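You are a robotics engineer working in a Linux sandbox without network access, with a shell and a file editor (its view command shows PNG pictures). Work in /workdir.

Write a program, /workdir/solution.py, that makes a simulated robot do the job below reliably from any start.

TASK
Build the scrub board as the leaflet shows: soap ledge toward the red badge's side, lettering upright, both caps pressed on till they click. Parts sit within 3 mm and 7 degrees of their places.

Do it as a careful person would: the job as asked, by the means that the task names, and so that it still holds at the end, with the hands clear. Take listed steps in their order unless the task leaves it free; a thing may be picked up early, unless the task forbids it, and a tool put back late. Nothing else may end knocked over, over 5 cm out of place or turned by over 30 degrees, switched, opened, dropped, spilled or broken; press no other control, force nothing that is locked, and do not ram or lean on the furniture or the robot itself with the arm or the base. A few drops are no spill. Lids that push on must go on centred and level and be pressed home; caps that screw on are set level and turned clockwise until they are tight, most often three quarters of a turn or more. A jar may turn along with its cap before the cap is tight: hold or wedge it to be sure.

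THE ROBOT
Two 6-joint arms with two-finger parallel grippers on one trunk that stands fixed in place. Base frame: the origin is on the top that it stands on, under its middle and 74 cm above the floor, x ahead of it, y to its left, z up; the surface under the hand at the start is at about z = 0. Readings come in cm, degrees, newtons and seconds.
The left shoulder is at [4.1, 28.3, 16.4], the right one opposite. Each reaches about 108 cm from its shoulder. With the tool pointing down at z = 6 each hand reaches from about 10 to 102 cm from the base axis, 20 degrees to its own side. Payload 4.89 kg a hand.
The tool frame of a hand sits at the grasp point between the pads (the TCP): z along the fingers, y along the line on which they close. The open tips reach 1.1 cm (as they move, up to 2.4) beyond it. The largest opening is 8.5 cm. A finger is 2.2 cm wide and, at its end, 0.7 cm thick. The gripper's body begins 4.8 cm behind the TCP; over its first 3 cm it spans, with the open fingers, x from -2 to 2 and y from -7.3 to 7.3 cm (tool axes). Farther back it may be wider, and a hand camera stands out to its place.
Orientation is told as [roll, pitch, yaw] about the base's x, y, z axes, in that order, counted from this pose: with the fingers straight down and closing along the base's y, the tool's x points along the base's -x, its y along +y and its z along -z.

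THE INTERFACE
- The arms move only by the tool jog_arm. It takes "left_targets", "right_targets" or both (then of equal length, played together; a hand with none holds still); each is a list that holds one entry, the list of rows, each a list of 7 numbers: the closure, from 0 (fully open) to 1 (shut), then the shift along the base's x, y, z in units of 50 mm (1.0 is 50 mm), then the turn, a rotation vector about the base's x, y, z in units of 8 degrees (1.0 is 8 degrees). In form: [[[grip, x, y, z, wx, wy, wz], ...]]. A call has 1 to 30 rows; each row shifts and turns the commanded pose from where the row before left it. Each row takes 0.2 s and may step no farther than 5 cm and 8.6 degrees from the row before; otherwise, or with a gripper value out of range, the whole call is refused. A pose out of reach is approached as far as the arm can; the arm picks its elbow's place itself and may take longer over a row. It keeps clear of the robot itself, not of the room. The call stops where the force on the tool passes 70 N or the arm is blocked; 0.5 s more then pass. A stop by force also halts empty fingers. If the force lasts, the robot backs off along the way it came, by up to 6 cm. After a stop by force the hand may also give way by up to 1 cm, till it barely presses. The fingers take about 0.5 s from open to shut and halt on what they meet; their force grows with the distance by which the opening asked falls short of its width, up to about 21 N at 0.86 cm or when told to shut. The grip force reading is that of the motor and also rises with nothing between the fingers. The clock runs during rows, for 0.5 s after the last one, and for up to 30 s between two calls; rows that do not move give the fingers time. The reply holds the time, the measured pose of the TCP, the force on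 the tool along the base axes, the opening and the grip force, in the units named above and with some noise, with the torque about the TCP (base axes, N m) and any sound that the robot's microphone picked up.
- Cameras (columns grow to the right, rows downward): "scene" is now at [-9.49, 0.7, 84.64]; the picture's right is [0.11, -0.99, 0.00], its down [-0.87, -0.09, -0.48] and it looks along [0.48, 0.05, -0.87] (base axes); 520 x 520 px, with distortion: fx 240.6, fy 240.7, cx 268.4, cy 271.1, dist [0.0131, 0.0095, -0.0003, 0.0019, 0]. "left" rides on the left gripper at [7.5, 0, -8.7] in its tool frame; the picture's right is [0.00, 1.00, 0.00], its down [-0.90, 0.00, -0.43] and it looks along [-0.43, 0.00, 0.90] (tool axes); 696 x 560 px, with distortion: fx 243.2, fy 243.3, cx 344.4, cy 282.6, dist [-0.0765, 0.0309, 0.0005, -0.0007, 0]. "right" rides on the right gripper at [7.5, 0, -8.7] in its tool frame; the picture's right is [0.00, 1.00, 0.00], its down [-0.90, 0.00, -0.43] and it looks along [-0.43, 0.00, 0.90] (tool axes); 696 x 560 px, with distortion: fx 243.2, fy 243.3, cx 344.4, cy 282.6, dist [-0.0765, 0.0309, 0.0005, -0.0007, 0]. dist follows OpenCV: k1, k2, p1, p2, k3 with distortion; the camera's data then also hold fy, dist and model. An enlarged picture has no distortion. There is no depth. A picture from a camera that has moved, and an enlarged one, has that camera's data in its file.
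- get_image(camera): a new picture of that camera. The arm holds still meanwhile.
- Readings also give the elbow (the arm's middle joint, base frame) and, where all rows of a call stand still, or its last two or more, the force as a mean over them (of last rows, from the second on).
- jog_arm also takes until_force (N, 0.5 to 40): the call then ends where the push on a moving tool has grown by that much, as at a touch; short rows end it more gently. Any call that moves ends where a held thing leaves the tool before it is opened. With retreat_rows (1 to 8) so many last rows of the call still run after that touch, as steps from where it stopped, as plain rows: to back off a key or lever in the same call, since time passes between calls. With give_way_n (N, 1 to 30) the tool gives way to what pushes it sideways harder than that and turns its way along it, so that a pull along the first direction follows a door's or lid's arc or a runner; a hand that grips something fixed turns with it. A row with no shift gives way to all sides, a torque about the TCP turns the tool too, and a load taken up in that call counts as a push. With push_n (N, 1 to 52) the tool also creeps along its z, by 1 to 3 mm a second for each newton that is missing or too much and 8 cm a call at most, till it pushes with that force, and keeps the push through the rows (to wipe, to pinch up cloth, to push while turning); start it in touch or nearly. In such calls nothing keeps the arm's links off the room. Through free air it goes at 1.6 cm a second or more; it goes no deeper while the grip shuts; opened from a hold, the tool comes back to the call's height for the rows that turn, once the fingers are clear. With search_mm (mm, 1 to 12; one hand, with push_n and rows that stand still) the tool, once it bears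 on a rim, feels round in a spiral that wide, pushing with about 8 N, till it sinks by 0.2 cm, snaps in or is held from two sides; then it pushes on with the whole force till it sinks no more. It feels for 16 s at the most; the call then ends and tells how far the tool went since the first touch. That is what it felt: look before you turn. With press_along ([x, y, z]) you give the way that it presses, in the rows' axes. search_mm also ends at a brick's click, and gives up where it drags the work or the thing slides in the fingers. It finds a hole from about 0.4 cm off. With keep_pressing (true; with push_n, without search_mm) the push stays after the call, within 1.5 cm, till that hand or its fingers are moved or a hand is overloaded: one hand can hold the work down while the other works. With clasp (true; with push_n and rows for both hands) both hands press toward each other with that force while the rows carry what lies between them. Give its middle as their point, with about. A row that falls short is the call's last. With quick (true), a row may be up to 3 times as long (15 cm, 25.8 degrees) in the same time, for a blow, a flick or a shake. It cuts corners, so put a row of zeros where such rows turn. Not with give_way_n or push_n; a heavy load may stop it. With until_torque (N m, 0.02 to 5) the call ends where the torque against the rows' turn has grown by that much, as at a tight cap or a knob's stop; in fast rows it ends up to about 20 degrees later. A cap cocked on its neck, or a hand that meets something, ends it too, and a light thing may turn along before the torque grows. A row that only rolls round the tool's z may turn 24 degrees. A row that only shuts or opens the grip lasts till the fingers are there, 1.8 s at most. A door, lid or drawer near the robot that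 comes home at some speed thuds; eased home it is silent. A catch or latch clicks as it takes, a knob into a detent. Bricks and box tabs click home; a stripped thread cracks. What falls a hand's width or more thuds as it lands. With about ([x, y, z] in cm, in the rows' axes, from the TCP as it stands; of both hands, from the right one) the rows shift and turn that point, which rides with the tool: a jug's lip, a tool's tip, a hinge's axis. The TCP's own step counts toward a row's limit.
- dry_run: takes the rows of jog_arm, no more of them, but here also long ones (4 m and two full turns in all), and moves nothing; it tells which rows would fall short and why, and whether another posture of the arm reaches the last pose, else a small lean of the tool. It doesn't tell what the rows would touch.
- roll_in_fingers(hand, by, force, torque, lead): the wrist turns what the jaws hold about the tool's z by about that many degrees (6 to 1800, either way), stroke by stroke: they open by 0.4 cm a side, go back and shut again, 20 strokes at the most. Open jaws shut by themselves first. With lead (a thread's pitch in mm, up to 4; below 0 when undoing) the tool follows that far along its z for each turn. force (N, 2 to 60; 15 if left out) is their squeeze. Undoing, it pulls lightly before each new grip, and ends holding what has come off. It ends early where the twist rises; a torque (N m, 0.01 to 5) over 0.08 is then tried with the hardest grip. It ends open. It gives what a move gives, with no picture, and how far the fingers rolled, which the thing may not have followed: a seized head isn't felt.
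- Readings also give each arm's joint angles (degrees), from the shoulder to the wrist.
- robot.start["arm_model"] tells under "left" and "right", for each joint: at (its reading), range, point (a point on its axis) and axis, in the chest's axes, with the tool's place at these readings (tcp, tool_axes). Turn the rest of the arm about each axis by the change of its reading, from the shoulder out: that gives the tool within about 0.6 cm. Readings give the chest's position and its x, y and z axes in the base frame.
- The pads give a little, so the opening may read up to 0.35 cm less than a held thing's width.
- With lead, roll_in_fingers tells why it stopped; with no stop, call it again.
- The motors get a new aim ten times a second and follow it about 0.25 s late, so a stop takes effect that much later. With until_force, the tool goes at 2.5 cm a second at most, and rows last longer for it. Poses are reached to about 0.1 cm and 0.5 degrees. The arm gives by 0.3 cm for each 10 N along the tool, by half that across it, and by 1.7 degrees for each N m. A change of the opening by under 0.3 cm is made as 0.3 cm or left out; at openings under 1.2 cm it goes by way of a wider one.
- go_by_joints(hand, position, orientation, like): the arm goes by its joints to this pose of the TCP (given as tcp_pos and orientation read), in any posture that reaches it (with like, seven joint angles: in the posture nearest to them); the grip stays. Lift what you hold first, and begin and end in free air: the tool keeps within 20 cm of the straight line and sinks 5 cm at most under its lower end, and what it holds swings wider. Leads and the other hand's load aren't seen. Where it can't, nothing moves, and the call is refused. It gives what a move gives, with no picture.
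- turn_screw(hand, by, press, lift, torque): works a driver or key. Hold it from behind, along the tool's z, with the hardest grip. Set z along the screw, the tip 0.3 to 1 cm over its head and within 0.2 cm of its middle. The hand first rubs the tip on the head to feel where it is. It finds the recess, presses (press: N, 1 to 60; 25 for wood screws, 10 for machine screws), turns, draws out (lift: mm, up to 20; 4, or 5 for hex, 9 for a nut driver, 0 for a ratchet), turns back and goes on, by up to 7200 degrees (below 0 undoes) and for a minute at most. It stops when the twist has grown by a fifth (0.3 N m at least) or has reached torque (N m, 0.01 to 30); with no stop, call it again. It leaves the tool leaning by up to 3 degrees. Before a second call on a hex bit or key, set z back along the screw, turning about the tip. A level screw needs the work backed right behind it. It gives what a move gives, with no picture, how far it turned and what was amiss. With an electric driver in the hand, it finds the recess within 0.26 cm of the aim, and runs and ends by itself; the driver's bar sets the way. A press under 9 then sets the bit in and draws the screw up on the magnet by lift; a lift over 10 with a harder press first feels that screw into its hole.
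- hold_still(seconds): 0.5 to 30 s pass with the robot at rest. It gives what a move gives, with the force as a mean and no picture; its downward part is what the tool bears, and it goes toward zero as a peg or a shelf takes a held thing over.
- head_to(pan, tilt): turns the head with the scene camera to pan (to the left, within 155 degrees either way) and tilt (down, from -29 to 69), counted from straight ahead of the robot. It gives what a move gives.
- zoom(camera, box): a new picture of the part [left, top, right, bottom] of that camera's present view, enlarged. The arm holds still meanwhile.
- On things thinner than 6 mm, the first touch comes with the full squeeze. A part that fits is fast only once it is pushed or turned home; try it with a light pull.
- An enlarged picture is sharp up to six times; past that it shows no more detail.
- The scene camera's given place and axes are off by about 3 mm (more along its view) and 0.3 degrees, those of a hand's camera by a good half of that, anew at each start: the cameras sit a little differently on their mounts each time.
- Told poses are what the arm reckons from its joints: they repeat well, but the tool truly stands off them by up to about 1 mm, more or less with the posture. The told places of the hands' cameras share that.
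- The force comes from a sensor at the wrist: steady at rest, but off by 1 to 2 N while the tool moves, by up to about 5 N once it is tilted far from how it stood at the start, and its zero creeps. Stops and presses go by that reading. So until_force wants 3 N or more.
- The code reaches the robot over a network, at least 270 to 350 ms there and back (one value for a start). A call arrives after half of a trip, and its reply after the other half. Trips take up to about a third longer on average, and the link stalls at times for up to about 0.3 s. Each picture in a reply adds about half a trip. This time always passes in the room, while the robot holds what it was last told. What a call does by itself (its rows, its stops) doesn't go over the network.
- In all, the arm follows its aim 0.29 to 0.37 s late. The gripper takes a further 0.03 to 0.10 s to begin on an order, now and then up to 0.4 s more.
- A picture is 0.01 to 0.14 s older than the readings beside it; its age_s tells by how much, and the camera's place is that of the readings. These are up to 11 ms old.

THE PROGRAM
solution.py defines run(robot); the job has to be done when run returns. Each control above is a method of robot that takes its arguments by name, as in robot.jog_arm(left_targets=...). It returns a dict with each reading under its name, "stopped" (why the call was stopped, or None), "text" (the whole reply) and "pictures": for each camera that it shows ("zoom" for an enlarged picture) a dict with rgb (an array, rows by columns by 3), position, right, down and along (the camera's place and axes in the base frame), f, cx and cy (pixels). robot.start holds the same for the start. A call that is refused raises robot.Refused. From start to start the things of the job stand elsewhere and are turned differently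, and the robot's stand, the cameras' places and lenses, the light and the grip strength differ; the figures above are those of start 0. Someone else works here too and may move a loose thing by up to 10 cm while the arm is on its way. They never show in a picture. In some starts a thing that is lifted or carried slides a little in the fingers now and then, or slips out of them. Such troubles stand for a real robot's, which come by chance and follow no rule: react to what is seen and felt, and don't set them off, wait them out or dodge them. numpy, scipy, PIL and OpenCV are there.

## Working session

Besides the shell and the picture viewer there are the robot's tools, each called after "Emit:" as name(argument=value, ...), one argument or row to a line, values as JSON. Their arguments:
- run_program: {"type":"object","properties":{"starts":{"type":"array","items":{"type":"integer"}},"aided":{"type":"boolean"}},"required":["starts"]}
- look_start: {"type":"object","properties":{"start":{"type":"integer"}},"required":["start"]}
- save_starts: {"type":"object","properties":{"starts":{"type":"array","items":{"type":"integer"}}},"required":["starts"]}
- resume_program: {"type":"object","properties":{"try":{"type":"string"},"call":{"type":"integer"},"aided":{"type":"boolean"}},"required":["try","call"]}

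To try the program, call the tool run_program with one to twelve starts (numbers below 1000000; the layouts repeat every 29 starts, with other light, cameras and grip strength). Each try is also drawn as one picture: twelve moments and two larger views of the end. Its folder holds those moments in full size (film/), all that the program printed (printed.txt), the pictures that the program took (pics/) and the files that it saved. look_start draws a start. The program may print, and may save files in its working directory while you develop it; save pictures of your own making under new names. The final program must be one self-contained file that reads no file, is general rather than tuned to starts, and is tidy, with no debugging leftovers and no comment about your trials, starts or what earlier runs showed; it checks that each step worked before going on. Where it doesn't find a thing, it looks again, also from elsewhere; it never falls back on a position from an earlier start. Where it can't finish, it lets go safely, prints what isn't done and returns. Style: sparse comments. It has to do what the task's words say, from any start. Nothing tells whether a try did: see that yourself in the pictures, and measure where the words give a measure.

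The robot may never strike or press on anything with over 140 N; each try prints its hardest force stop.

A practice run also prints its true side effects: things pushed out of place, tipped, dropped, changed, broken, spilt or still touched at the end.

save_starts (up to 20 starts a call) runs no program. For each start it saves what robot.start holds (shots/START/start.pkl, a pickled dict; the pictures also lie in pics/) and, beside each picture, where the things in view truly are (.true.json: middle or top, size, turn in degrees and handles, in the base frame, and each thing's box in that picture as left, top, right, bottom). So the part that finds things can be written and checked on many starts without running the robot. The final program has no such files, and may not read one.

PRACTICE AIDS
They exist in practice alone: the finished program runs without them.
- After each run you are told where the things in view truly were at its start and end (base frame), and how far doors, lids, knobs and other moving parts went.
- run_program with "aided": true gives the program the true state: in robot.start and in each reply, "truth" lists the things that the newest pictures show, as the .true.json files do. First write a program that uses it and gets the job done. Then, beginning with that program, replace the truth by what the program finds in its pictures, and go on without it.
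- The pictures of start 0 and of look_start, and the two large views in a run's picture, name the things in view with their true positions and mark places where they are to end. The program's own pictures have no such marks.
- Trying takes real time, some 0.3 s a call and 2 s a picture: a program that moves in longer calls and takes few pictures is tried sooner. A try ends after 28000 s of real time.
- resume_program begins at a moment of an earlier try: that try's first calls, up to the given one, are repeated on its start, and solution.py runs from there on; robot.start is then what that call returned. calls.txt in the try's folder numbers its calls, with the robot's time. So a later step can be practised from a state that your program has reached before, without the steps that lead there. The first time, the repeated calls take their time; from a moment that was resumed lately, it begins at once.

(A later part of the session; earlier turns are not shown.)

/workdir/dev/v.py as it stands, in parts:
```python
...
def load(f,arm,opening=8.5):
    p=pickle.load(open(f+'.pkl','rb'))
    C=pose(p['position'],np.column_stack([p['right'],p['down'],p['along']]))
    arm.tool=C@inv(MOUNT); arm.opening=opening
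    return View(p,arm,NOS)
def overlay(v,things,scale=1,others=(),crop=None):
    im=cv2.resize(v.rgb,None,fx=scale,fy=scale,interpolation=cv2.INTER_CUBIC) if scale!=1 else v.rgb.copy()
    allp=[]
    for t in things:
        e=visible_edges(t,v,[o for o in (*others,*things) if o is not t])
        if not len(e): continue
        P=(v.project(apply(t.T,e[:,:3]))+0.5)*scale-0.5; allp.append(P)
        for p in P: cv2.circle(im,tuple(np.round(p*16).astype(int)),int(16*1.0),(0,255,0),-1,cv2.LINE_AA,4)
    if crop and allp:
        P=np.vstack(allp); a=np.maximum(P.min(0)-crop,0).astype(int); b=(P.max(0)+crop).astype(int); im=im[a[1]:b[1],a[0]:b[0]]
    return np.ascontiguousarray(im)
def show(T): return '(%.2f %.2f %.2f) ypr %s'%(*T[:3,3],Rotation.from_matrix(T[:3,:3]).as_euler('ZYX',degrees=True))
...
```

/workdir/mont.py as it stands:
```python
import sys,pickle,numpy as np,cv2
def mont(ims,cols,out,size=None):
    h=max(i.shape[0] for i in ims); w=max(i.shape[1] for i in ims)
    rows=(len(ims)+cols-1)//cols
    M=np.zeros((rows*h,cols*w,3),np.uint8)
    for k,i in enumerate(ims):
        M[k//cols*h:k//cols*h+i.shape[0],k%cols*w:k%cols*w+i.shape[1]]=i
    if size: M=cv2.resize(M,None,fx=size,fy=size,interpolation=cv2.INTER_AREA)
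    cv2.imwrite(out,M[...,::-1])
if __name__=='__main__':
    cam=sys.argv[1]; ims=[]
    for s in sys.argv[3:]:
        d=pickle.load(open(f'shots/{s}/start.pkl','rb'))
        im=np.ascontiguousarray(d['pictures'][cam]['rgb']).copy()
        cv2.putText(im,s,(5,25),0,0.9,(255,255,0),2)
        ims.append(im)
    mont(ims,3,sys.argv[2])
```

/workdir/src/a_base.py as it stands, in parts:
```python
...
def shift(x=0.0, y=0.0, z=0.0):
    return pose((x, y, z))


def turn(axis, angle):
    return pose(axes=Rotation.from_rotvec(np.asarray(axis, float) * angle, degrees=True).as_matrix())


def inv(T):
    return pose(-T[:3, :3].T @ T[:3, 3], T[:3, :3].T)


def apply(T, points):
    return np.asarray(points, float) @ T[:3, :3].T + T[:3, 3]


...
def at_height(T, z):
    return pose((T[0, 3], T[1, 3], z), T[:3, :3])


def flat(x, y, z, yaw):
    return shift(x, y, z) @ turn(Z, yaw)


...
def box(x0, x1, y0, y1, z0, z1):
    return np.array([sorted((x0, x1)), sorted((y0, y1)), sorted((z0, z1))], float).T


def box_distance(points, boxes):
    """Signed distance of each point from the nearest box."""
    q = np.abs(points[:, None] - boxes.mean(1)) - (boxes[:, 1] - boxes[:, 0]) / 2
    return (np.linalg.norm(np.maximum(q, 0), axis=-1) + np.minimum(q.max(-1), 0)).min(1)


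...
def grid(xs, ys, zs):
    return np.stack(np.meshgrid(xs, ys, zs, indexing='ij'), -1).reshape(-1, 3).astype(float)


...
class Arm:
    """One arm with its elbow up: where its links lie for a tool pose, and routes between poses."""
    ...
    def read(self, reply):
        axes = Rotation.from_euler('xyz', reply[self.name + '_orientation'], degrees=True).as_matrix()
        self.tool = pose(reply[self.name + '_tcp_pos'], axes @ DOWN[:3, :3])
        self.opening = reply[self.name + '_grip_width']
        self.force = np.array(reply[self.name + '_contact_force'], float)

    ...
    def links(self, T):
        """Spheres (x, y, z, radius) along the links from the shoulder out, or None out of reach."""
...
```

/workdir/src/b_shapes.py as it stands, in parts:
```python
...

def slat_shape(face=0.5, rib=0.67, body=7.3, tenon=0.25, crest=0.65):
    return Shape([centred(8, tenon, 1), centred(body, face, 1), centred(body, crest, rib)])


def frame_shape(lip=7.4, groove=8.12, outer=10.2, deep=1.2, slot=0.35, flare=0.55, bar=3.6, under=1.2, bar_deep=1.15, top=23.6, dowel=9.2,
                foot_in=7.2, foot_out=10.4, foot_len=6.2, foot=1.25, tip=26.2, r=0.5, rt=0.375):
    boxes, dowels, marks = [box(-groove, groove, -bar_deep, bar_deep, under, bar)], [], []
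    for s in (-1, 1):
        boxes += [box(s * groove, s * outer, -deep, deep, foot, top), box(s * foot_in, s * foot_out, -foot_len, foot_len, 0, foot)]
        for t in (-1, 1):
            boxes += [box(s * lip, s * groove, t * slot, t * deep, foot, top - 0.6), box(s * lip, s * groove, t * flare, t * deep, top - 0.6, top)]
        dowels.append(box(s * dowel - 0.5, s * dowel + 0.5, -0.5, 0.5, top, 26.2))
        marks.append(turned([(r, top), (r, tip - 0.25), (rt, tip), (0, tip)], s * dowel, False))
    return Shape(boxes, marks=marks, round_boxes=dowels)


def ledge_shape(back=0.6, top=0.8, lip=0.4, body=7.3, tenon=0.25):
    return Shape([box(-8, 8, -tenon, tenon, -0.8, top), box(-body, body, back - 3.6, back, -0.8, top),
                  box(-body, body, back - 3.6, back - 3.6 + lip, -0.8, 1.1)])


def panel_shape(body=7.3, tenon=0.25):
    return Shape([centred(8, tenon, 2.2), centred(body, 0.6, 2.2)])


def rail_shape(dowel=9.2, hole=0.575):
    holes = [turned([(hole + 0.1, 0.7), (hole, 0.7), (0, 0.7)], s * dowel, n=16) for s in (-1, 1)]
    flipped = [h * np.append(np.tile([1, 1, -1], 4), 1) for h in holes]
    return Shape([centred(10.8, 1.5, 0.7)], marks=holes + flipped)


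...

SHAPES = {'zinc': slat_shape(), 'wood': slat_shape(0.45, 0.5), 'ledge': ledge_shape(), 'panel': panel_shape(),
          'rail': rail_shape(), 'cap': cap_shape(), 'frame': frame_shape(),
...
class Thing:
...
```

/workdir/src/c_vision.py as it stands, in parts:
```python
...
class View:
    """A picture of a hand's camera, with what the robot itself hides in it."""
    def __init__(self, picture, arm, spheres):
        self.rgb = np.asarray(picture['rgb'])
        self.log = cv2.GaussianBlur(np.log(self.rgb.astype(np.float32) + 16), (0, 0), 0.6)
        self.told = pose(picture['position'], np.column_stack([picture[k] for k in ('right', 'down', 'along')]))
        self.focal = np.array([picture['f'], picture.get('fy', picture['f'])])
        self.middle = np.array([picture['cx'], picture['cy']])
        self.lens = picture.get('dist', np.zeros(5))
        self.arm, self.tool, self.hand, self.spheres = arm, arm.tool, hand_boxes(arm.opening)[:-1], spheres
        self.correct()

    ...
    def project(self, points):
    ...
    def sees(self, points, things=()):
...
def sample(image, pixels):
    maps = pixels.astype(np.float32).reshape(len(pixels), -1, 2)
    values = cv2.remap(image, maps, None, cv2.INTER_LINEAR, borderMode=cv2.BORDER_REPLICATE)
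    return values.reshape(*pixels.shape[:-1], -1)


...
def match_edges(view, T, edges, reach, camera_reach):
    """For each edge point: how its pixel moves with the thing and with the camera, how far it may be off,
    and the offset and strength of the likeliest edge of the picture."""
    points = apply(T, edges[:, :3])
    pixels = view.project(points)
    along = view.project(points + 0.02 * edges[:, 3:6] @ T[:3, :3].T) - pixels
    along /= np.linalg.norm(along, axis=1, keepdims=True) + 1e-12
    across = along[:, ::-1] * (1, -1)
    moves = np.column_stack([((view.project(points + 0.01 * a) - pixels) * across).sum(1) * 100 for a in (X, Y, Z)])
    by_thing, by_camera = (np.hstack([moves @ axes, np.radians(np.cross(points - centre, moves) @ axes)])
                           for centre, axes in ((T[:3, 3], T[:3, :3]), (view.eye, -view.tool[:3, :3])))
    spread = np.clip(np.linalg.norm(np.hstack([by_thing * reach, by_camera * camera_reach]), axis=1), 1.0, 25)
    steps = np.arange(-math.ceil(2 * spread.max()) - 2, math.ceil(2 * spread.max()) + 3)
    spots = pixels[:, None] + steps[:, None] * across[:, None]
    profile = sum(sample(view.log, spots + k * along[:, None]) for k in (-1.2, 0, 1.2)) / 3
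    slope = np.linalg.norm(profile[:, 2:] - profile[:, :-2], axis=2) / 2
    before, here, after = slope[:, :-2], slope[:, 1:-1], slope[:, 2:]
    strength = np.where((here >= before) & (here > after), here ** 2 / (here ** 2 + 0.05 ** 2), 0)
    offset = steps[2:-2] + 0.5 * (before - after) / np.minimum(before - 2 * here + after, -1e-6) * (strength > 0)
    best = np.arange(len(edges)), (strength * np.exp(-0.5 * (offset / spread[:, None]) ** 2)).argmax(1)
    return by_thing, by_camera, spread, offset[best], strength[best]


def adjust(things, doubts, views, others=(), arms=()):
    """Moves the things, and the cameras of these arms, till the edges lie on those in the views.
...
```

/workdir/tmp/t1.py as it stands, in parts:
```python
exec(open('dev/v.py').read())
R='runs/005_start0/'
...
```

View /workdir/tmp/a.png

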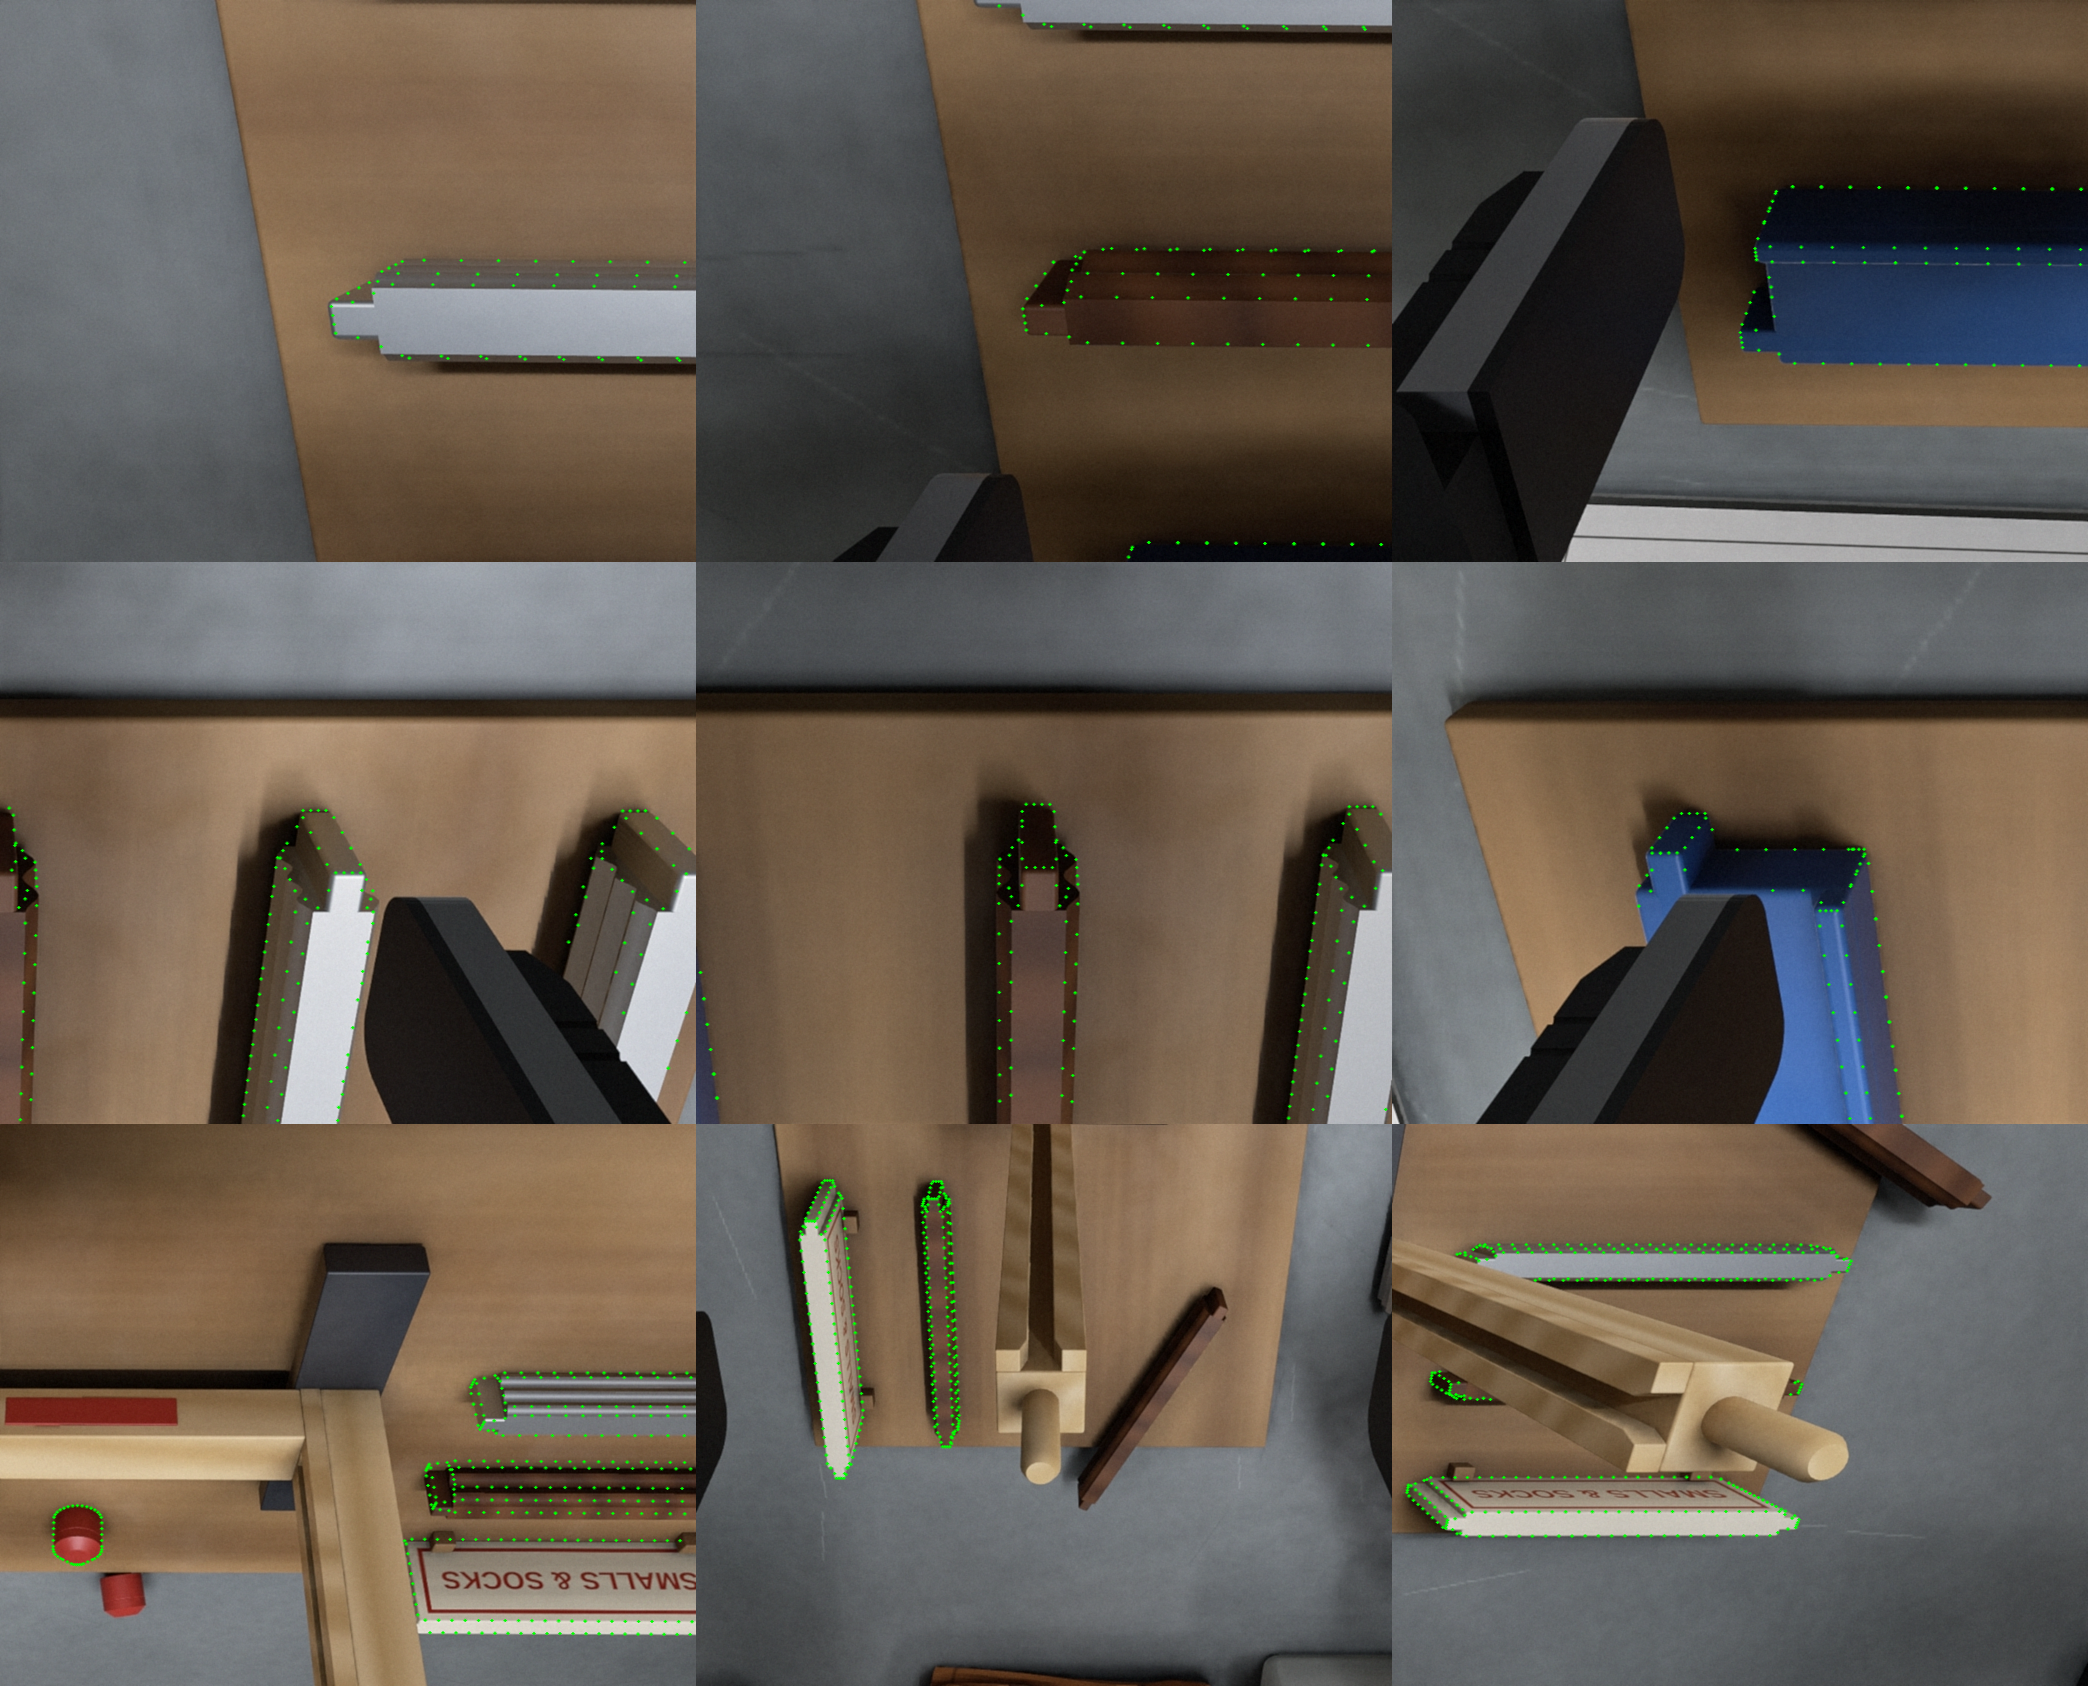

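```bash
cd /workdir && python - <<'E'
s=open('src/b_shapes.py').read()
s=s.replace("def slat_shape(face=0.5, rib=0.67, body=7.3, tenon=0.25, crest=0.65)","def slat_shape(face=0.53, rib=0.68, body=7.3, tenon=0.27, crest=0.65)")
s=s.replace("lip=7.4, groove=8.12, outer=10.2, deep=1.2, slot=0.35, flare=0.55, bar=3.6, under=1.2, bar_deep=1.15, top=23.6, dowel=9.2","lip=7.42, groove=8.12, outer=10.21, deep=1.2, slot=0.35, flare=0.55, bar=3.45, under=1.2, bar_deep=1.2, top=23.5, dowel=9.17")
s=s.replace("foot_in=7.2, foot_out=10.4, foot_len=6.2, foot=1.25, tip=26.2, r=0.5, rt=0.375","foot_in=7.23, foot_out=10.4, foot_len=6.2, foot=1.2, tip=26.2, r=0.5, rt=0.33")
s=s.replace("back=0.6, top=0.8, lip=0.4, body=7.3, tenon=0.25","back=0.62, top=0.65, lip=0.38, body=7.28, tenon=0.27").replace("-0.8, top","-0.7, top").replace("-0.8, 1.1","-0.7, 1.2")
s=s.replace("def panel_shape(body=7.3, tenon=0.25)","def panel_shape(body=7.3, tenon=0.27)").replace("slat_shape(0.45, 0.5)","slat_shape(0.44, 0.5)").replace("dowel=9.2, hole","dowel=9.17, hole")
open('src/b_shapes.py','w').write(s)
s=open('src/c_vision.py').read()
s=s.replace("self.log = cv2.GaussianBlur(np.log(self.rgb.astype(np.float32) + 16), (0, 0), 0.6)","self.soft = cv2.GaussianBlur(self.rgb.astype(np.float32), (0, 0), 0.6)")
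s=s.replace("""    profile = sum(sample(view.log, spots + k * along[:, None]) for k in (-1.2, 0, 1.2)) / 3
""","""    profile = sum(sample(view.soft, spots + k * along[:, None]) for k in (-1.2, 0, 1.2)) / 3
    profile /= profile.mean(1, keepdims=True) + 16
""")
open('src/c_vision.py','w').write(s)
s=open('dev/v.py').read()
s=s.replace("(0,255,0),-1","(0,255,255) if v.rgb[int(p[1]/scale),int(p[0]/scale)].mean()<130 else (255,0,255),-1")
s+='''
KIND={'scrub board frame':'frame','scrub board leaflet':'leaflet','scrubber parts board':'board','dowel cap':'cap','wooden slat':'wood','zinc slat':'zinc','soap ledge':'ledge','head panel':'panel','crown rail':'rail'}
def truth_of(start,extra=()):
    th={}
    for s in (start%29,start%29+29):
        for f in glob.glob(f'/workdir/shots/{s}/pics/000_*.true.json'):
            for t in json.load(open(f))['things']: th[(t['name'],tuple(t['centre']))]=t
    for t in extra:
        if not any(k[0]==t['name'] and np.linalg.norm(np.subtract(k[1],t['centre']))<0.5 for k in th): th[(t['name'],tuple(t['centre']))]=t
    out=[]
    for t in th.values():
        if t['name'] in KIND and not any(o['name']==t['name'] and np.linalg.norm(np.subtract(o['centre'],t['centre']))<0.5 for o in out): out.append(dict(t,kind=KIND[t['name']]))
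    return out
def survey(s):
    d=pickle.load(open(glob.glob(f'/workdir/runs/*_start{s}/survey.pkl')[0],'rb'))
    st=pickle.load(open(f'/workdir/shots/{s%29}/start.pkl','rb'))
    arms={h:Arm(h,st) for h in ('left','right')}
    views=[]
    for a in arms.values(): a.camera_fix=np.zeros(6)
    for r in d:
        a=arms[r['hand']]; o=arms['left' if r['hand']=='right' else 'right']; a.tool=r['tool']; a.opening=8.5
        views.append(View(r['pic'],a,np.vstack([a.links(a.tool)[:-15],o.links(r['other'])])))
    return views,list(arms.values()),truth_of(s,[t for r in d for t in r['truth']])
'''
open('dev/v.py','w').write(s)
E
cat > tmp/t2.py <<'E'
exec(open('dev/v.py').read())
import matplotlib; matplotlib.use('Agg'); import matplotlib.pyplot as plt
data={}
for s in range(100,112):
    views,arms,tr=survey(s)
    things=[]
    for t in tr:
        k=t['kind']; c=np.array(t['centre'])
        if k in('leaflet',) or t['tilt']>3: continue
        T=flat(*c,t['yaw'])
        if k=='frame': T=T@shift(0,0,-13.1)
        if k=='board': T=at_height(T,0)
        if k=='ledge': T=T@shift(0,1.18,-0.25)
        things.append(Thing(k,T))
    fb=[t for t in things if t.kind in('frame','board')]
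    adjust(fb,[[.05,.05,.05,.05,.05,.5] if t.kind=='board' or t.T[2,3]>.8 else [.3,.3,.3,2,3,.5] for t in fb],views,arms=arms)
    print(s,[ (t.kind,round(t.score,2)) for t in fb],arms[0].camera_fix,arms[1].camera_fix)
    for v in views:
        g=grid(np.arange(2,60,1.),np.arange(-45,50,1.),[0]); g=g[v.sees(g,things)]
        col=sample(v.soft,v.project(g)); ref=np.median(col,0)
        L=np.log(col+4); ch=L-L.mean(1,keepdims=True)
        def add(name,col): data.setdefault(name,[]).append(np.log(col+4)-np.log(ref+4))
        add('table',col[::20])
        print('   ',ref,end='')
        for t in things:
            if t.kind=='board': p=grid(np.arange(-30,31,2.),np.arange(-12,13,2.),[0.91])
            elif t.kind=='frame': p=grid([-8.8,8.8],[-5,-3,3,5],[1.25])
            elif t.kind=='cap': p=grid([-.3,.3],[-.3,.3],[1.2])
            elif t.kind=='ledge': p=grid(np.arange(-6,7,1.),[-1.],[0.75])
            else: p=grid(np.arange(-6,7,1.),[0],[t.shape.bounds[1,2]+0.06])
            p=apply(t.T,p); p=p[v.sees(p,[o for o in things if o is not t])]
            if len(p): add(t.kind,sample(v.soft,v.project(p)))
    print()
fig,ax=plt.subplots(1,3,figsize=(20,7))
for k,d in data.items():
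    d=np.vstack(d); d=d[np.random.permutation(len(d))[:1200]]
    ax[0].plot(d[:,0]-d[:,1],d[:,1]-d[:,2],'.',ms=2,label=k); ax[1].plot(d[:,0]-d[:,1],d[:,1],'.',ms=2); ax[2].plot(d[:,1]-d[:,2],d[:,1],'.',ms=2)
ax[0].legend(markerscale=6); ax[0].set_title('R-G vs G-B'); ax[1].set_title('R-G vs G'); ax[2].set_title('G-B vs G')
for a in ax: a.grid()
plt.tight_layout(); plt.savefig('tmp/a.png',dpi=90)
E
python tmp/t2.py 2>&1 | cut -c1-200
```

```text
Traceback (most recent call last):
  File "/workdir/tmp/t2.py", line 2, in <module>
    import matplotlib; matplotlib.use('Agg'); import matplotlib.pyplot as plt
    ^^^^^^^^^^^^^^^^^
ModuleNotFoundError: No module named 'matplotlib'
```

```bash
cd /workdir && python - <<'E'
s=open('tmp/t2.py').read()
s=s.replace("import matplotlib; matplotlib.use('Agg'); import matplotlib.pyplot as plt\n","")
s=s[:s.index('fig,ax')]+'''
for k,d in data.items():
    d=np.vstack(d); F=np.column_stack([d[:,0]-d[:,1],d[:,1]-d[:,2],d[:,1]])
    print('%-6s'%k,len(d),' | '.join('%s %s'%(n,np.percentile(F[:,i],[2,10,50,90,98])) for i,n in enumerate(['RG','GB','G'])))
'''
open('tmp/t2.py','w').write(s)
E
python tmp/t2.py 2>&1 | cut -c1-200
```

```text
100 [('frame', 0.7), ('board', 0.66)] [-0.05  0.13 -0.07 -0.21  0.04 -0.09] [-0.03  0.03 -0.02 -0.22 -0.05 -0.01]
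    [154.08 151.08 149.51]    [142.39 139.85 138.01]    [166.2  165.78 165.88]    [158.56 158.2  157.79]    [167.94 167.83 167.88]    [167.33 167.33 167.24]
101 [('frame', 0.76), ('board', 0.63)] [-0.1   0.15 -0.27  0.03 -0.06  0.12] [-0.03 -0.13 -0.25 -0.    0.08  0.09]
    [151.58 150.08 144.2 ]    [130.44 130.08 125.42]    [166.46 168.47 161.96]    [154.99 158.35 153.44]    [170.4  174.05 169.87]    [176.16 178.98 174.31]
102 [('frame', 0.72), ('board', 0.61)] [-0.08  0.05 -0.18  0.06  0.09 -0.07] [-0.15 -0.   -0.32  0.1  -0.01 -0.06]
    [175.45 174.52 165.96]    [153.19 152.66 144.94]    [177.24 175.61 166.82]    [149.53 147.71 139.78]    [143.19 142.27 134.24]    [171.78 170.3  161.48]
103 [('frame', 0.69), ('board', 0.58)] [-0.03 -0.05 -0.12 -0.04 -0.07  0.17] [ 0.08 -0.13 -0.24  0.29 -0.04  0.17]
    [161.86 167.11 169.23]    [135.17 138.96 140.34]    [156.41 159.62 160.32]    [145.32 148.51 148.92]    [142.98 146.08 145.88]    [154.39 157.05 157.11]
104 [('frame', 0.68), ('board', 0.55)] [ 0.08  0.05  0.02 -0.17 -0.19  0.09] [-0.08  0.16 -0.04 -0.03  0.08  0.04]
    [180.61 185.1  191.81]    [180.32 185.21 191.88]    [161.92 178.49 191.08]    [143.51 157.26 167.96]    [147.   162.07 172.95]    [150.23 165.04 175.72]
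105 [('frame', 0.72), ('board', 0.61)] [ 0.14 -0.17 -0.17 -0.22 -0.14  0.04] [-0.07  0.04  0.11 -0.2  -0.13 -0.08]
    [142.92 142.96 135.22]    [137.29 137.18 129.35]    [149.58 150.22 143.64]    [146.54 147.35 140.73]    [133.77 134.82 128.79]    [140.18 140.54 133.66]
106 [('frame', 0.69), ('board', 0.58)] [ 0.08  0.14 -0.43 -0.02 -0.17 -0.12] [ 0.02 -0.02 -0.18  0.13 -0.16  0.07]
    [131.4  129.81 123.35]    [154.01 152.12 144.66]    [169.47 168.55 162.9 ]    [173.78 172.62 166.34]    [172.34 171.14 165.18]    [184.03 182.99 176.79]
107 [('frame', 0.75), ('board', 0.75)] [ 0.08 -0.07 -0.16 -0.06 -0.22  0.02] [-0.04 -0.04 -0.05 -0.02 -0.05 -0.09]
    [145.81 154.46 150.41]    [134.37 141.3  137.3 ]    [143.44 146.38 149.68]    [141.05 143.56 146.53]    [115.42 117.17 118.68]    [132.43 134.32 136.54]
108 [('frame', 0.73), ('board', 0.66)] [ 0.04 -0.09  0.24 -0.09 -0.05  0.27] [-0.04  0.19  0.04  0.13 -0.11 -0.04]
    [157.29 157.71 154.02]    [160.96 161.9  157.56]    [177.18 173.23 164.54]    [170.63 166.53 157.82]    [142.29 139.19 130.62]    [170.83 166.1  155.77]
109 [('frame', 0.72), ('board', 0.65)] [ 0.07  0.12  0.13  0.09 -0.14  0.04] [-0.06 -0.02  0.26  0.07 -0.17 -0.2 ]
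    [126.38 128.64 123.88]    [136.91 139.25 134.29]    [141.41 139.36 133.89]    [149.88 147.76 141.92]    [129.67 127.99 122.66]    [129.77 127.54 121.76]
110 [('frame', 0.66), ('board', 0.61)] [-0.23 -0.01  0.14 -0.02 -0.17 -0.07] [ 0.19 -0.19 -0.14  0.06 -0.24  0.14]
    [172.89 170.6  170.81]    [145.23 143.57 143.61]    [172.54 174.84 176.88]    [197.51 199.66 201.37]    [162.87 165.74 167.69]    [171.72 173.8  175.19]
111 [('frame', 0.68), ('board', 0.63)] [ 0.13  0.13 -0.25  0.04  0.09 -0.21] [-0.23 -0.    0.27 -0.11 -0.3  -0.12]
    [141.1  142.63 133.83]    [134.34 135.13 126.7 ]    [135.17 136.94 133.09]    [136.98 139.22 134.8 ]    [121.24 123.04 119.62]    [135.56 136.12 131.29]
table  7908 RG [-0.02 -0.01 -0.    0.03  0.11] | GB [-0.02 -0.01 -0.    0.02  0.1 ] | G [-1.06 -0.38 -0.    0.27  0.41]
frame  556 RG [-0.01 -0.    0.01  0.21  0.29] | GB [-0.07 -0.06 -0.04  0.28  0.43] | G [-1.29 -1.01 -0.59 -0.08  0.09]
zinc   2471 RG [-0.02 -0.01  0.    0.02  0.04] | GB [-0.05 -0.04 -0.02  0.01  0.04] | G [-0.33 -0.    0.29  0.44  0.52]
wood   2250 RG [0.2  0.24 0.33 0.38 0.41] | GB [0.08 0.11 0.21 0.31 0.35] | G [-1.1  -0.79 -0.43 -0.18 -0.1 ]
ledge  766 RG [-0.47 -0.45 -0.41 -0.31 -0.23] | GB [-0.46 -0.44 -0.38 -0.33 -0.26] | G [-0.51 -0.43 -0.12 -0.04  0.05]
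cap    399 RG [0.37 0.48 0.77 0.91 0.98] | GB [0.02 0.03 0.1  0.19 0.24] | G [-0.96 -0.69 -0.49 -0.13  0.01]
board  18001 RG [0.14 0.17 0.22 0.27 0.33] | GB [0.18 0.23 0.28 0.33 0.4 ] | G [-1.28 -0.48 -0.08  0.1   0.17]
rail   440 RG [0.02 0.05 0.08 0.11 0.13] | GB [0.05 0.1  0.15 0.21 0.28] | G [0.23 0.27 0.35 0.43 0.49]
panel  395 RG [-0.    0.01  0.02  0.05  0.06] | GB [-0.01 -0.    0.02  0.08  0.11] | G [0.05 0.23 0.35 0.44 0.5 ]
```

```bash
cd /workdir && cat > src/d_find.py <<'E'


# ---------------------------------------------------------------- finding things

CELL = 0.25
MAP_X, MAP_Y = np.arange(-6, 72, CELL), np.arange(-54, 62, CELL)
MAP = grid(MAP_X, MAP_Y, [0]).reshape(len(MAP_X), len(MAP_Y), 3)
BOARD_TOP = 0.9


def ramp(values, low, high):
    return np.clip((values - low) / (high - low), 0, 1)


def table_colour(views):
    points = MAP[::6, ::6].reshape(-1, 3)
    return np.median(np.vstack([sample(v.soft, v.project(points[v.sees(points)])) for v in views]), 0)


def tints(view, points):
    """Red over green, green over blue and brightness, as logarithms and against the grey table."""
    pixels = view.project(points.reshape(-1, 3)).reshape(*points.shape[:-1], 2)
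    r, g, b = np.moveaxis(np.log(sample(view.soft, pixels) + 4) - np.log(view.arm.grey + 4), -1, 0)
    return r - g, g - b, g


COLOURS = {
    'board': lambda rg, gb, light: ramp(rg + gb, 0.2, 0.35),
    'dark': lambda rg, gb, light: ramp(rg + gb, 0.25, 0.1) * ramp(rg + gb, -0.4, -0.2) * ramp(light, 0.0, -0.4),
    'white': lambda rg, gb, light: ramp(abs(rg + gb), 0.2, 0.1),
    'zinc': lambda rg, gb, light: ramp(gb, 0.25, 0.08) * ramp(rg, 0.2, 0.08) * ramp(rg + gb, -0.4, -0.2),
    'panel': lambda rg, gb, light: ramp(gb, 0.27, 0.15) * ramp(rg + gb, -0.2, -0.05) * ramp(light, -0.7, -0.3),
    'wood': lambda rg, gb, light: ramp(rg - gb, 0.0, 0.07) * ramp(rg + gb, 0.15, 0.3) * ramp(rg - gb, 0.45, 0.3),
    'ledge': lambda rg, gb, light: ramp(rg + gb, -0.2, -0.45),
    'rail': lambda rg, gb, light: ramp(gb, 0.02, 0.07) * ramp(rg, 0.2, 0.13) * ramp(gb - rg, -0.02, 0.02),
    'cap': lambda rg, gb, light: ramp(rg - gb, 0.25, 0.45),
}


def floor_height(board, points):
    local = np.abs(apply(inv(board.T), points))
    return BOARD_TOP * ((local[..., 0] < 32) & (local[..., 1] < 13.5))


class Chart:
    """The views laid over each other on a surface of the given heights."""

    def __init__(self, views, heights, others=()):
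        self.layers = []
        points = MAP + np.multiply.outer(heights, Z)
        for v in views:
            coarse = points[2::4, 2::4]
            rays = v.eye - coarse
            seen = v.sees(coarse.reshape(-1, 3), others).reshape(coarse.shape[:2])
            weight = cv2.erode(np.uint8(seen), np.ones((2, 2))) * rays[..., 2] ** 3 / np.linalg.norm(rays, axis=2) ** 5
            weight = cv2.resize(weight, MAP.shape[1::-1], interpolation=cv2.INTER_NEAREST)
            tint = tints(v, points)
            levels = np.uint8(np.clip(np.dstack(tint) * (200, 200, 80) + 128, 0, 255))
            odd = np.linalg.norm(levels - cv2.medianBlur(levels, 41).astype(np.float32), axis=2)
            self.layers.append((weight, tint, ramp(odd, 4, 16)))
        self.total = sum(layer[0] for layer in self.layers) + 1e-9

    def evidence(self, colour, standing_out=False):
        return np.float32(sum(w * COLOURS[colour](*tint) * (odd if standing_out else 1)
                              for w, tint, odd in self.layers) / self.total)


def best_places(evidence, inside, around, yaws, count, cell=CELL):
    """Where the evidence fills the rectangles inside, but not those around: (score, x, y, yaw), best first."""
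    k = round(cell / CELL)
    evidence = cv2.blur(evidence, (k, k))[::k, ::k]
    n = math.ceil(max(np.hypot(*np.abs(b[:, :2]).max(0)) for b in around) / cell)
    points = grid(*[np.arange(-n, n + 1) * cell] * 2, [0])
    scores = []
    for yaw in yaws:
        local = apply(turn(Z, -yaw), points)
        fill, rim = (ramp(box_distance(local, np.array(b)), cell / 2, -cell / 2) for b in (inside, around))
        rim = np.maximum(rim - fill, 0)
        kernel = np.float32(fill / fill.sum() - rim / rim.sum()).reshape(2 * n + 1, -1)
        scores.append(cv2.filter2D(evidence, -1, kernel, borderType=cv2.BORDER_CONSTANT))
    best, which, places = np.max(scores, 0), np.argmax(scores, 0), []
    peaks = np.argwhere((best >= cv2.dilate(best, np.ones((7, 7)))) & (best > 0.12))
    for i, j in sorted(peaks, key=lambda p: -best[tuple(p)]):
        x, y = MAP_X[i * k], MAP_Y[j * k]
        if all(box_distance(apply(inv(flat(a, b, 0, c)), [[x, y, 0]]), np.array(inside))[0] > 0.5 for _, a, b, c in places):
            places.append((best[i, j], x, y, yaws[which[i, j]]))
        if len(places) == count:
            break
    return places


def patch(x0, x1, y0, y1):
    return box(x0, x1, y0, y1, -9, 9)


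def colour_share(colour, points, views, others=()):
    """How much of what is seen at these points has the colour."""
    seen = [(v, points[v.sees(points, others)]) for v in views]
    values = [COLOURS[colour](*tints(v, p)) for v, p in seen if len(p)]
    return float(np.concatenate(values).mean()) if values else 0.0


def best_of(things):
    return max(things, key=lambda t: t.score, default=None)


def find_board(views):
    places = best_places(Chart(views, BOARD_TOP).evidence('board'), [patch(-32, 32, -13.5, 13.5)],
                         [patch(-35, 35, -16.5, 16.5)], np.arange(-135, -45, 1.5), 1, cell=0.5)
    return best_of(fit('board', flat(x, y, 0, yaw), (0.5, 0.5, 0.01, 0.01, 0.01, 1), views) for _, x, y, yaw in places)


def find_frame(views, board):
    feet = [patch(s * 7.2, s * 10.4, -6.2, 6.2) for s in (-1, 1)]
    around = [patch(s * 5.5, s * 12, -7.8, 7.8) for s in (-1, 1)]
    chart = Chart(views, floor_height(board, MAP) + 1.0)
    fits = []
    for _, x, y, yaw in best_places(chart.evidence('dark', True), feet, around, np.arange(0, 180, 3), 4):
        T = flat(x, y, 0, yaw)
        a, b = floor_height(board, apply(T, [[-8.8, 0, 0], [8.8, 0, 0]]))
        T = at_height(T, (a + b) / 2) @ turn(Y, math.degrees((a - b) / 17.6))
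        first = fit('frame', T, (0.4, 0.4, 0.15, 0.7, 0.7, 2.5), views)
        fits.append(fit('frame', first.T, (0.2, 0.2, 0.1, 0.7, 0.7, 1), views))
    return best_of(fits)
E
cat > tmp/t3.py <<'E'
exec(open('dev/v.py').read())
ims=[]
for s in range(100,112):
    views,arms,tr=survey(s)
    for a in arms: a.grey=table_colour([v for v in views if v.arm is a])
    t0=time.time(); b=find_board(views); t1=time.time(); f=find_frame(views,b); t2=time.time()
    adjust([f,b],[[.2,.2,.1,.5,.5,.5],[.2,.2,.01,.01,.01,.5]],views,arms=arms)
    tb=[t for t in tr if t['kind']=='board']; tf=[t for t in tr if t['kind']=='frame'][0]
    print(s,'board %.2f'%b.score,show(b.T),tb[0]['centre'] if tb else '','frame %.2f'%f.score,show(f.T@shift(0,0,13.1)),tf['centre'],tf['yaw'],'%.1f %.1f'%(t1-t0,t2-t1))
    if s in (100,107,108):
        ch=Chart(views,floor_height(b,MAP)+1.0,[f])
        for c,so in [('zinc',1),('panel',1),('wood',0),('rail',1),('cap',0)]:
            ims.append(np.dstack([np.uint8(ch.evidence(c,so)*255)[::-1,::-1]]*3))
mont(ims,5,'tmp/a.png')
E
python tmp/t3.py 2>&1 | cut -c1-220
```

```text
100 board 0.67 (37.06 7.79 -0.02) ypr [-90.15  -0.    -0.  ] [37.1, 8.0, 0.9] frame 0.70 (37.06 7.79 14.16) ypr [89.93  0.06 -0.05] [37.1, 8.0, 14.0] -90.0 0.6 1.4
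101 board 0.63 (37.70 13.19 -0.02) ypr [-89.22   0.    -0.  ] [37.8, 13.2, 0.9] frame 0.76 (50.91 15.77 13.73) ypr [ 4.13  3.15 -0.15] [50.9, 15.7, 13.6] -176.0 0.6 1.4
102 board 0.60 (37.00 3.03 -0.02) ypr [-90.07   0.    -0.  ] [37.1, 3.0, 0.9] frame 0.72 (47.63 5.72 13.69) ypr [16.91  3.08 -0.02] [47.7, 5.7, 13.6] -163.0 0.5 1.3
103 board 0.58 (37.48 3.03 -0.01) ypr [-89.63   0.    -0.  ] [37.5, 2.9, 0.9] frame 0.69 (37.53 3.02 14.14) ypr [90.45  0.04 -0.  ] [37.5, 2.9, 14.0] -90.0 0.5 1.3
104 board 0.55 (37.05 2.85 -0.01) ypr [-90.09  -0.     0.  ] [37.1, 3.0, 0.9] frame 0.68 (37.11 2.82 14.16) ypr [90.    0.01 -0.02] [37.1, 3.0, 14.0] -90.0 0.6 1.5
105 board 0.61 (32.11 7.97 -0.01) ypr [-89.92  -0.     0.  ] [32.1, 8.0, 0.9] frame 0.72 (32.14 7.99 14.14) ypr [90.17  0.06  0.02] [32.1, 8.0, 14.0] -90.0 0.5 1.4
106 board 0.57 (37.04 3.01 -0.01) ypr [-90.07   0.    -0.  ] [37.1, 3.0, 0.9] frame 0.69 (37.06 2.95 14.10) ypr [90.03 -0.02  0.  ] [37.1, 3.0, 14.0] -90.0 0.6 1.4
107 board 0.76 (25.44 2.36 -0.01) ypr [-88.24   0.     0.  ] [25.5, 2.3, 0.9] frame 0.75 (25.50 2.33 14.13) ypr [91.76  0.03  0.09] [25.5, 2.3, 14.0] -88.0 0.6 1.3
108 board 0.66 (26.32 3.53 0.01) ypr [-87.44  -0.     0.  ] [26.3, 3.6, 0.9] frame 0.73 (26.37 3.50 14.19) ypr [92.62  0.01  0.04] [26.3, 3.6, 14.0] -88.0 0.6 1.4
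109 board 0.64 (32.09 8.01 0.00) ypr [-90.14   0.    -0.  ] [32.1, 8.0, 0.9] frame 0.72 (32.09 7.94 14.20) ypr [89.99 -0.04 -0.03] [32.1, 8.0, 14.0] -90.0 0.6 1.4
110 board 0.61 (31.93 8.05 0.00) ypr [-90.05  -0.    -0.  ] [32.1, 8.0, 0.9] frame 0.66 (31.97 8.06 14.17) ypr [90.    0.07  0.06] [32.1, 8.0, 14.0] -90.0 0.6 1.5
111 board 0.63 (32.11 7.91 -0.01) ypr [-90.09  -0.    -0.  ] [32.1, 8.0, 0.9] frame 0.68 (32.14 7.90 14.15) ypr [90.02  0.02  0.  ] [32.1, 8.0, 14.0] -90.0 0.6 1.4
```

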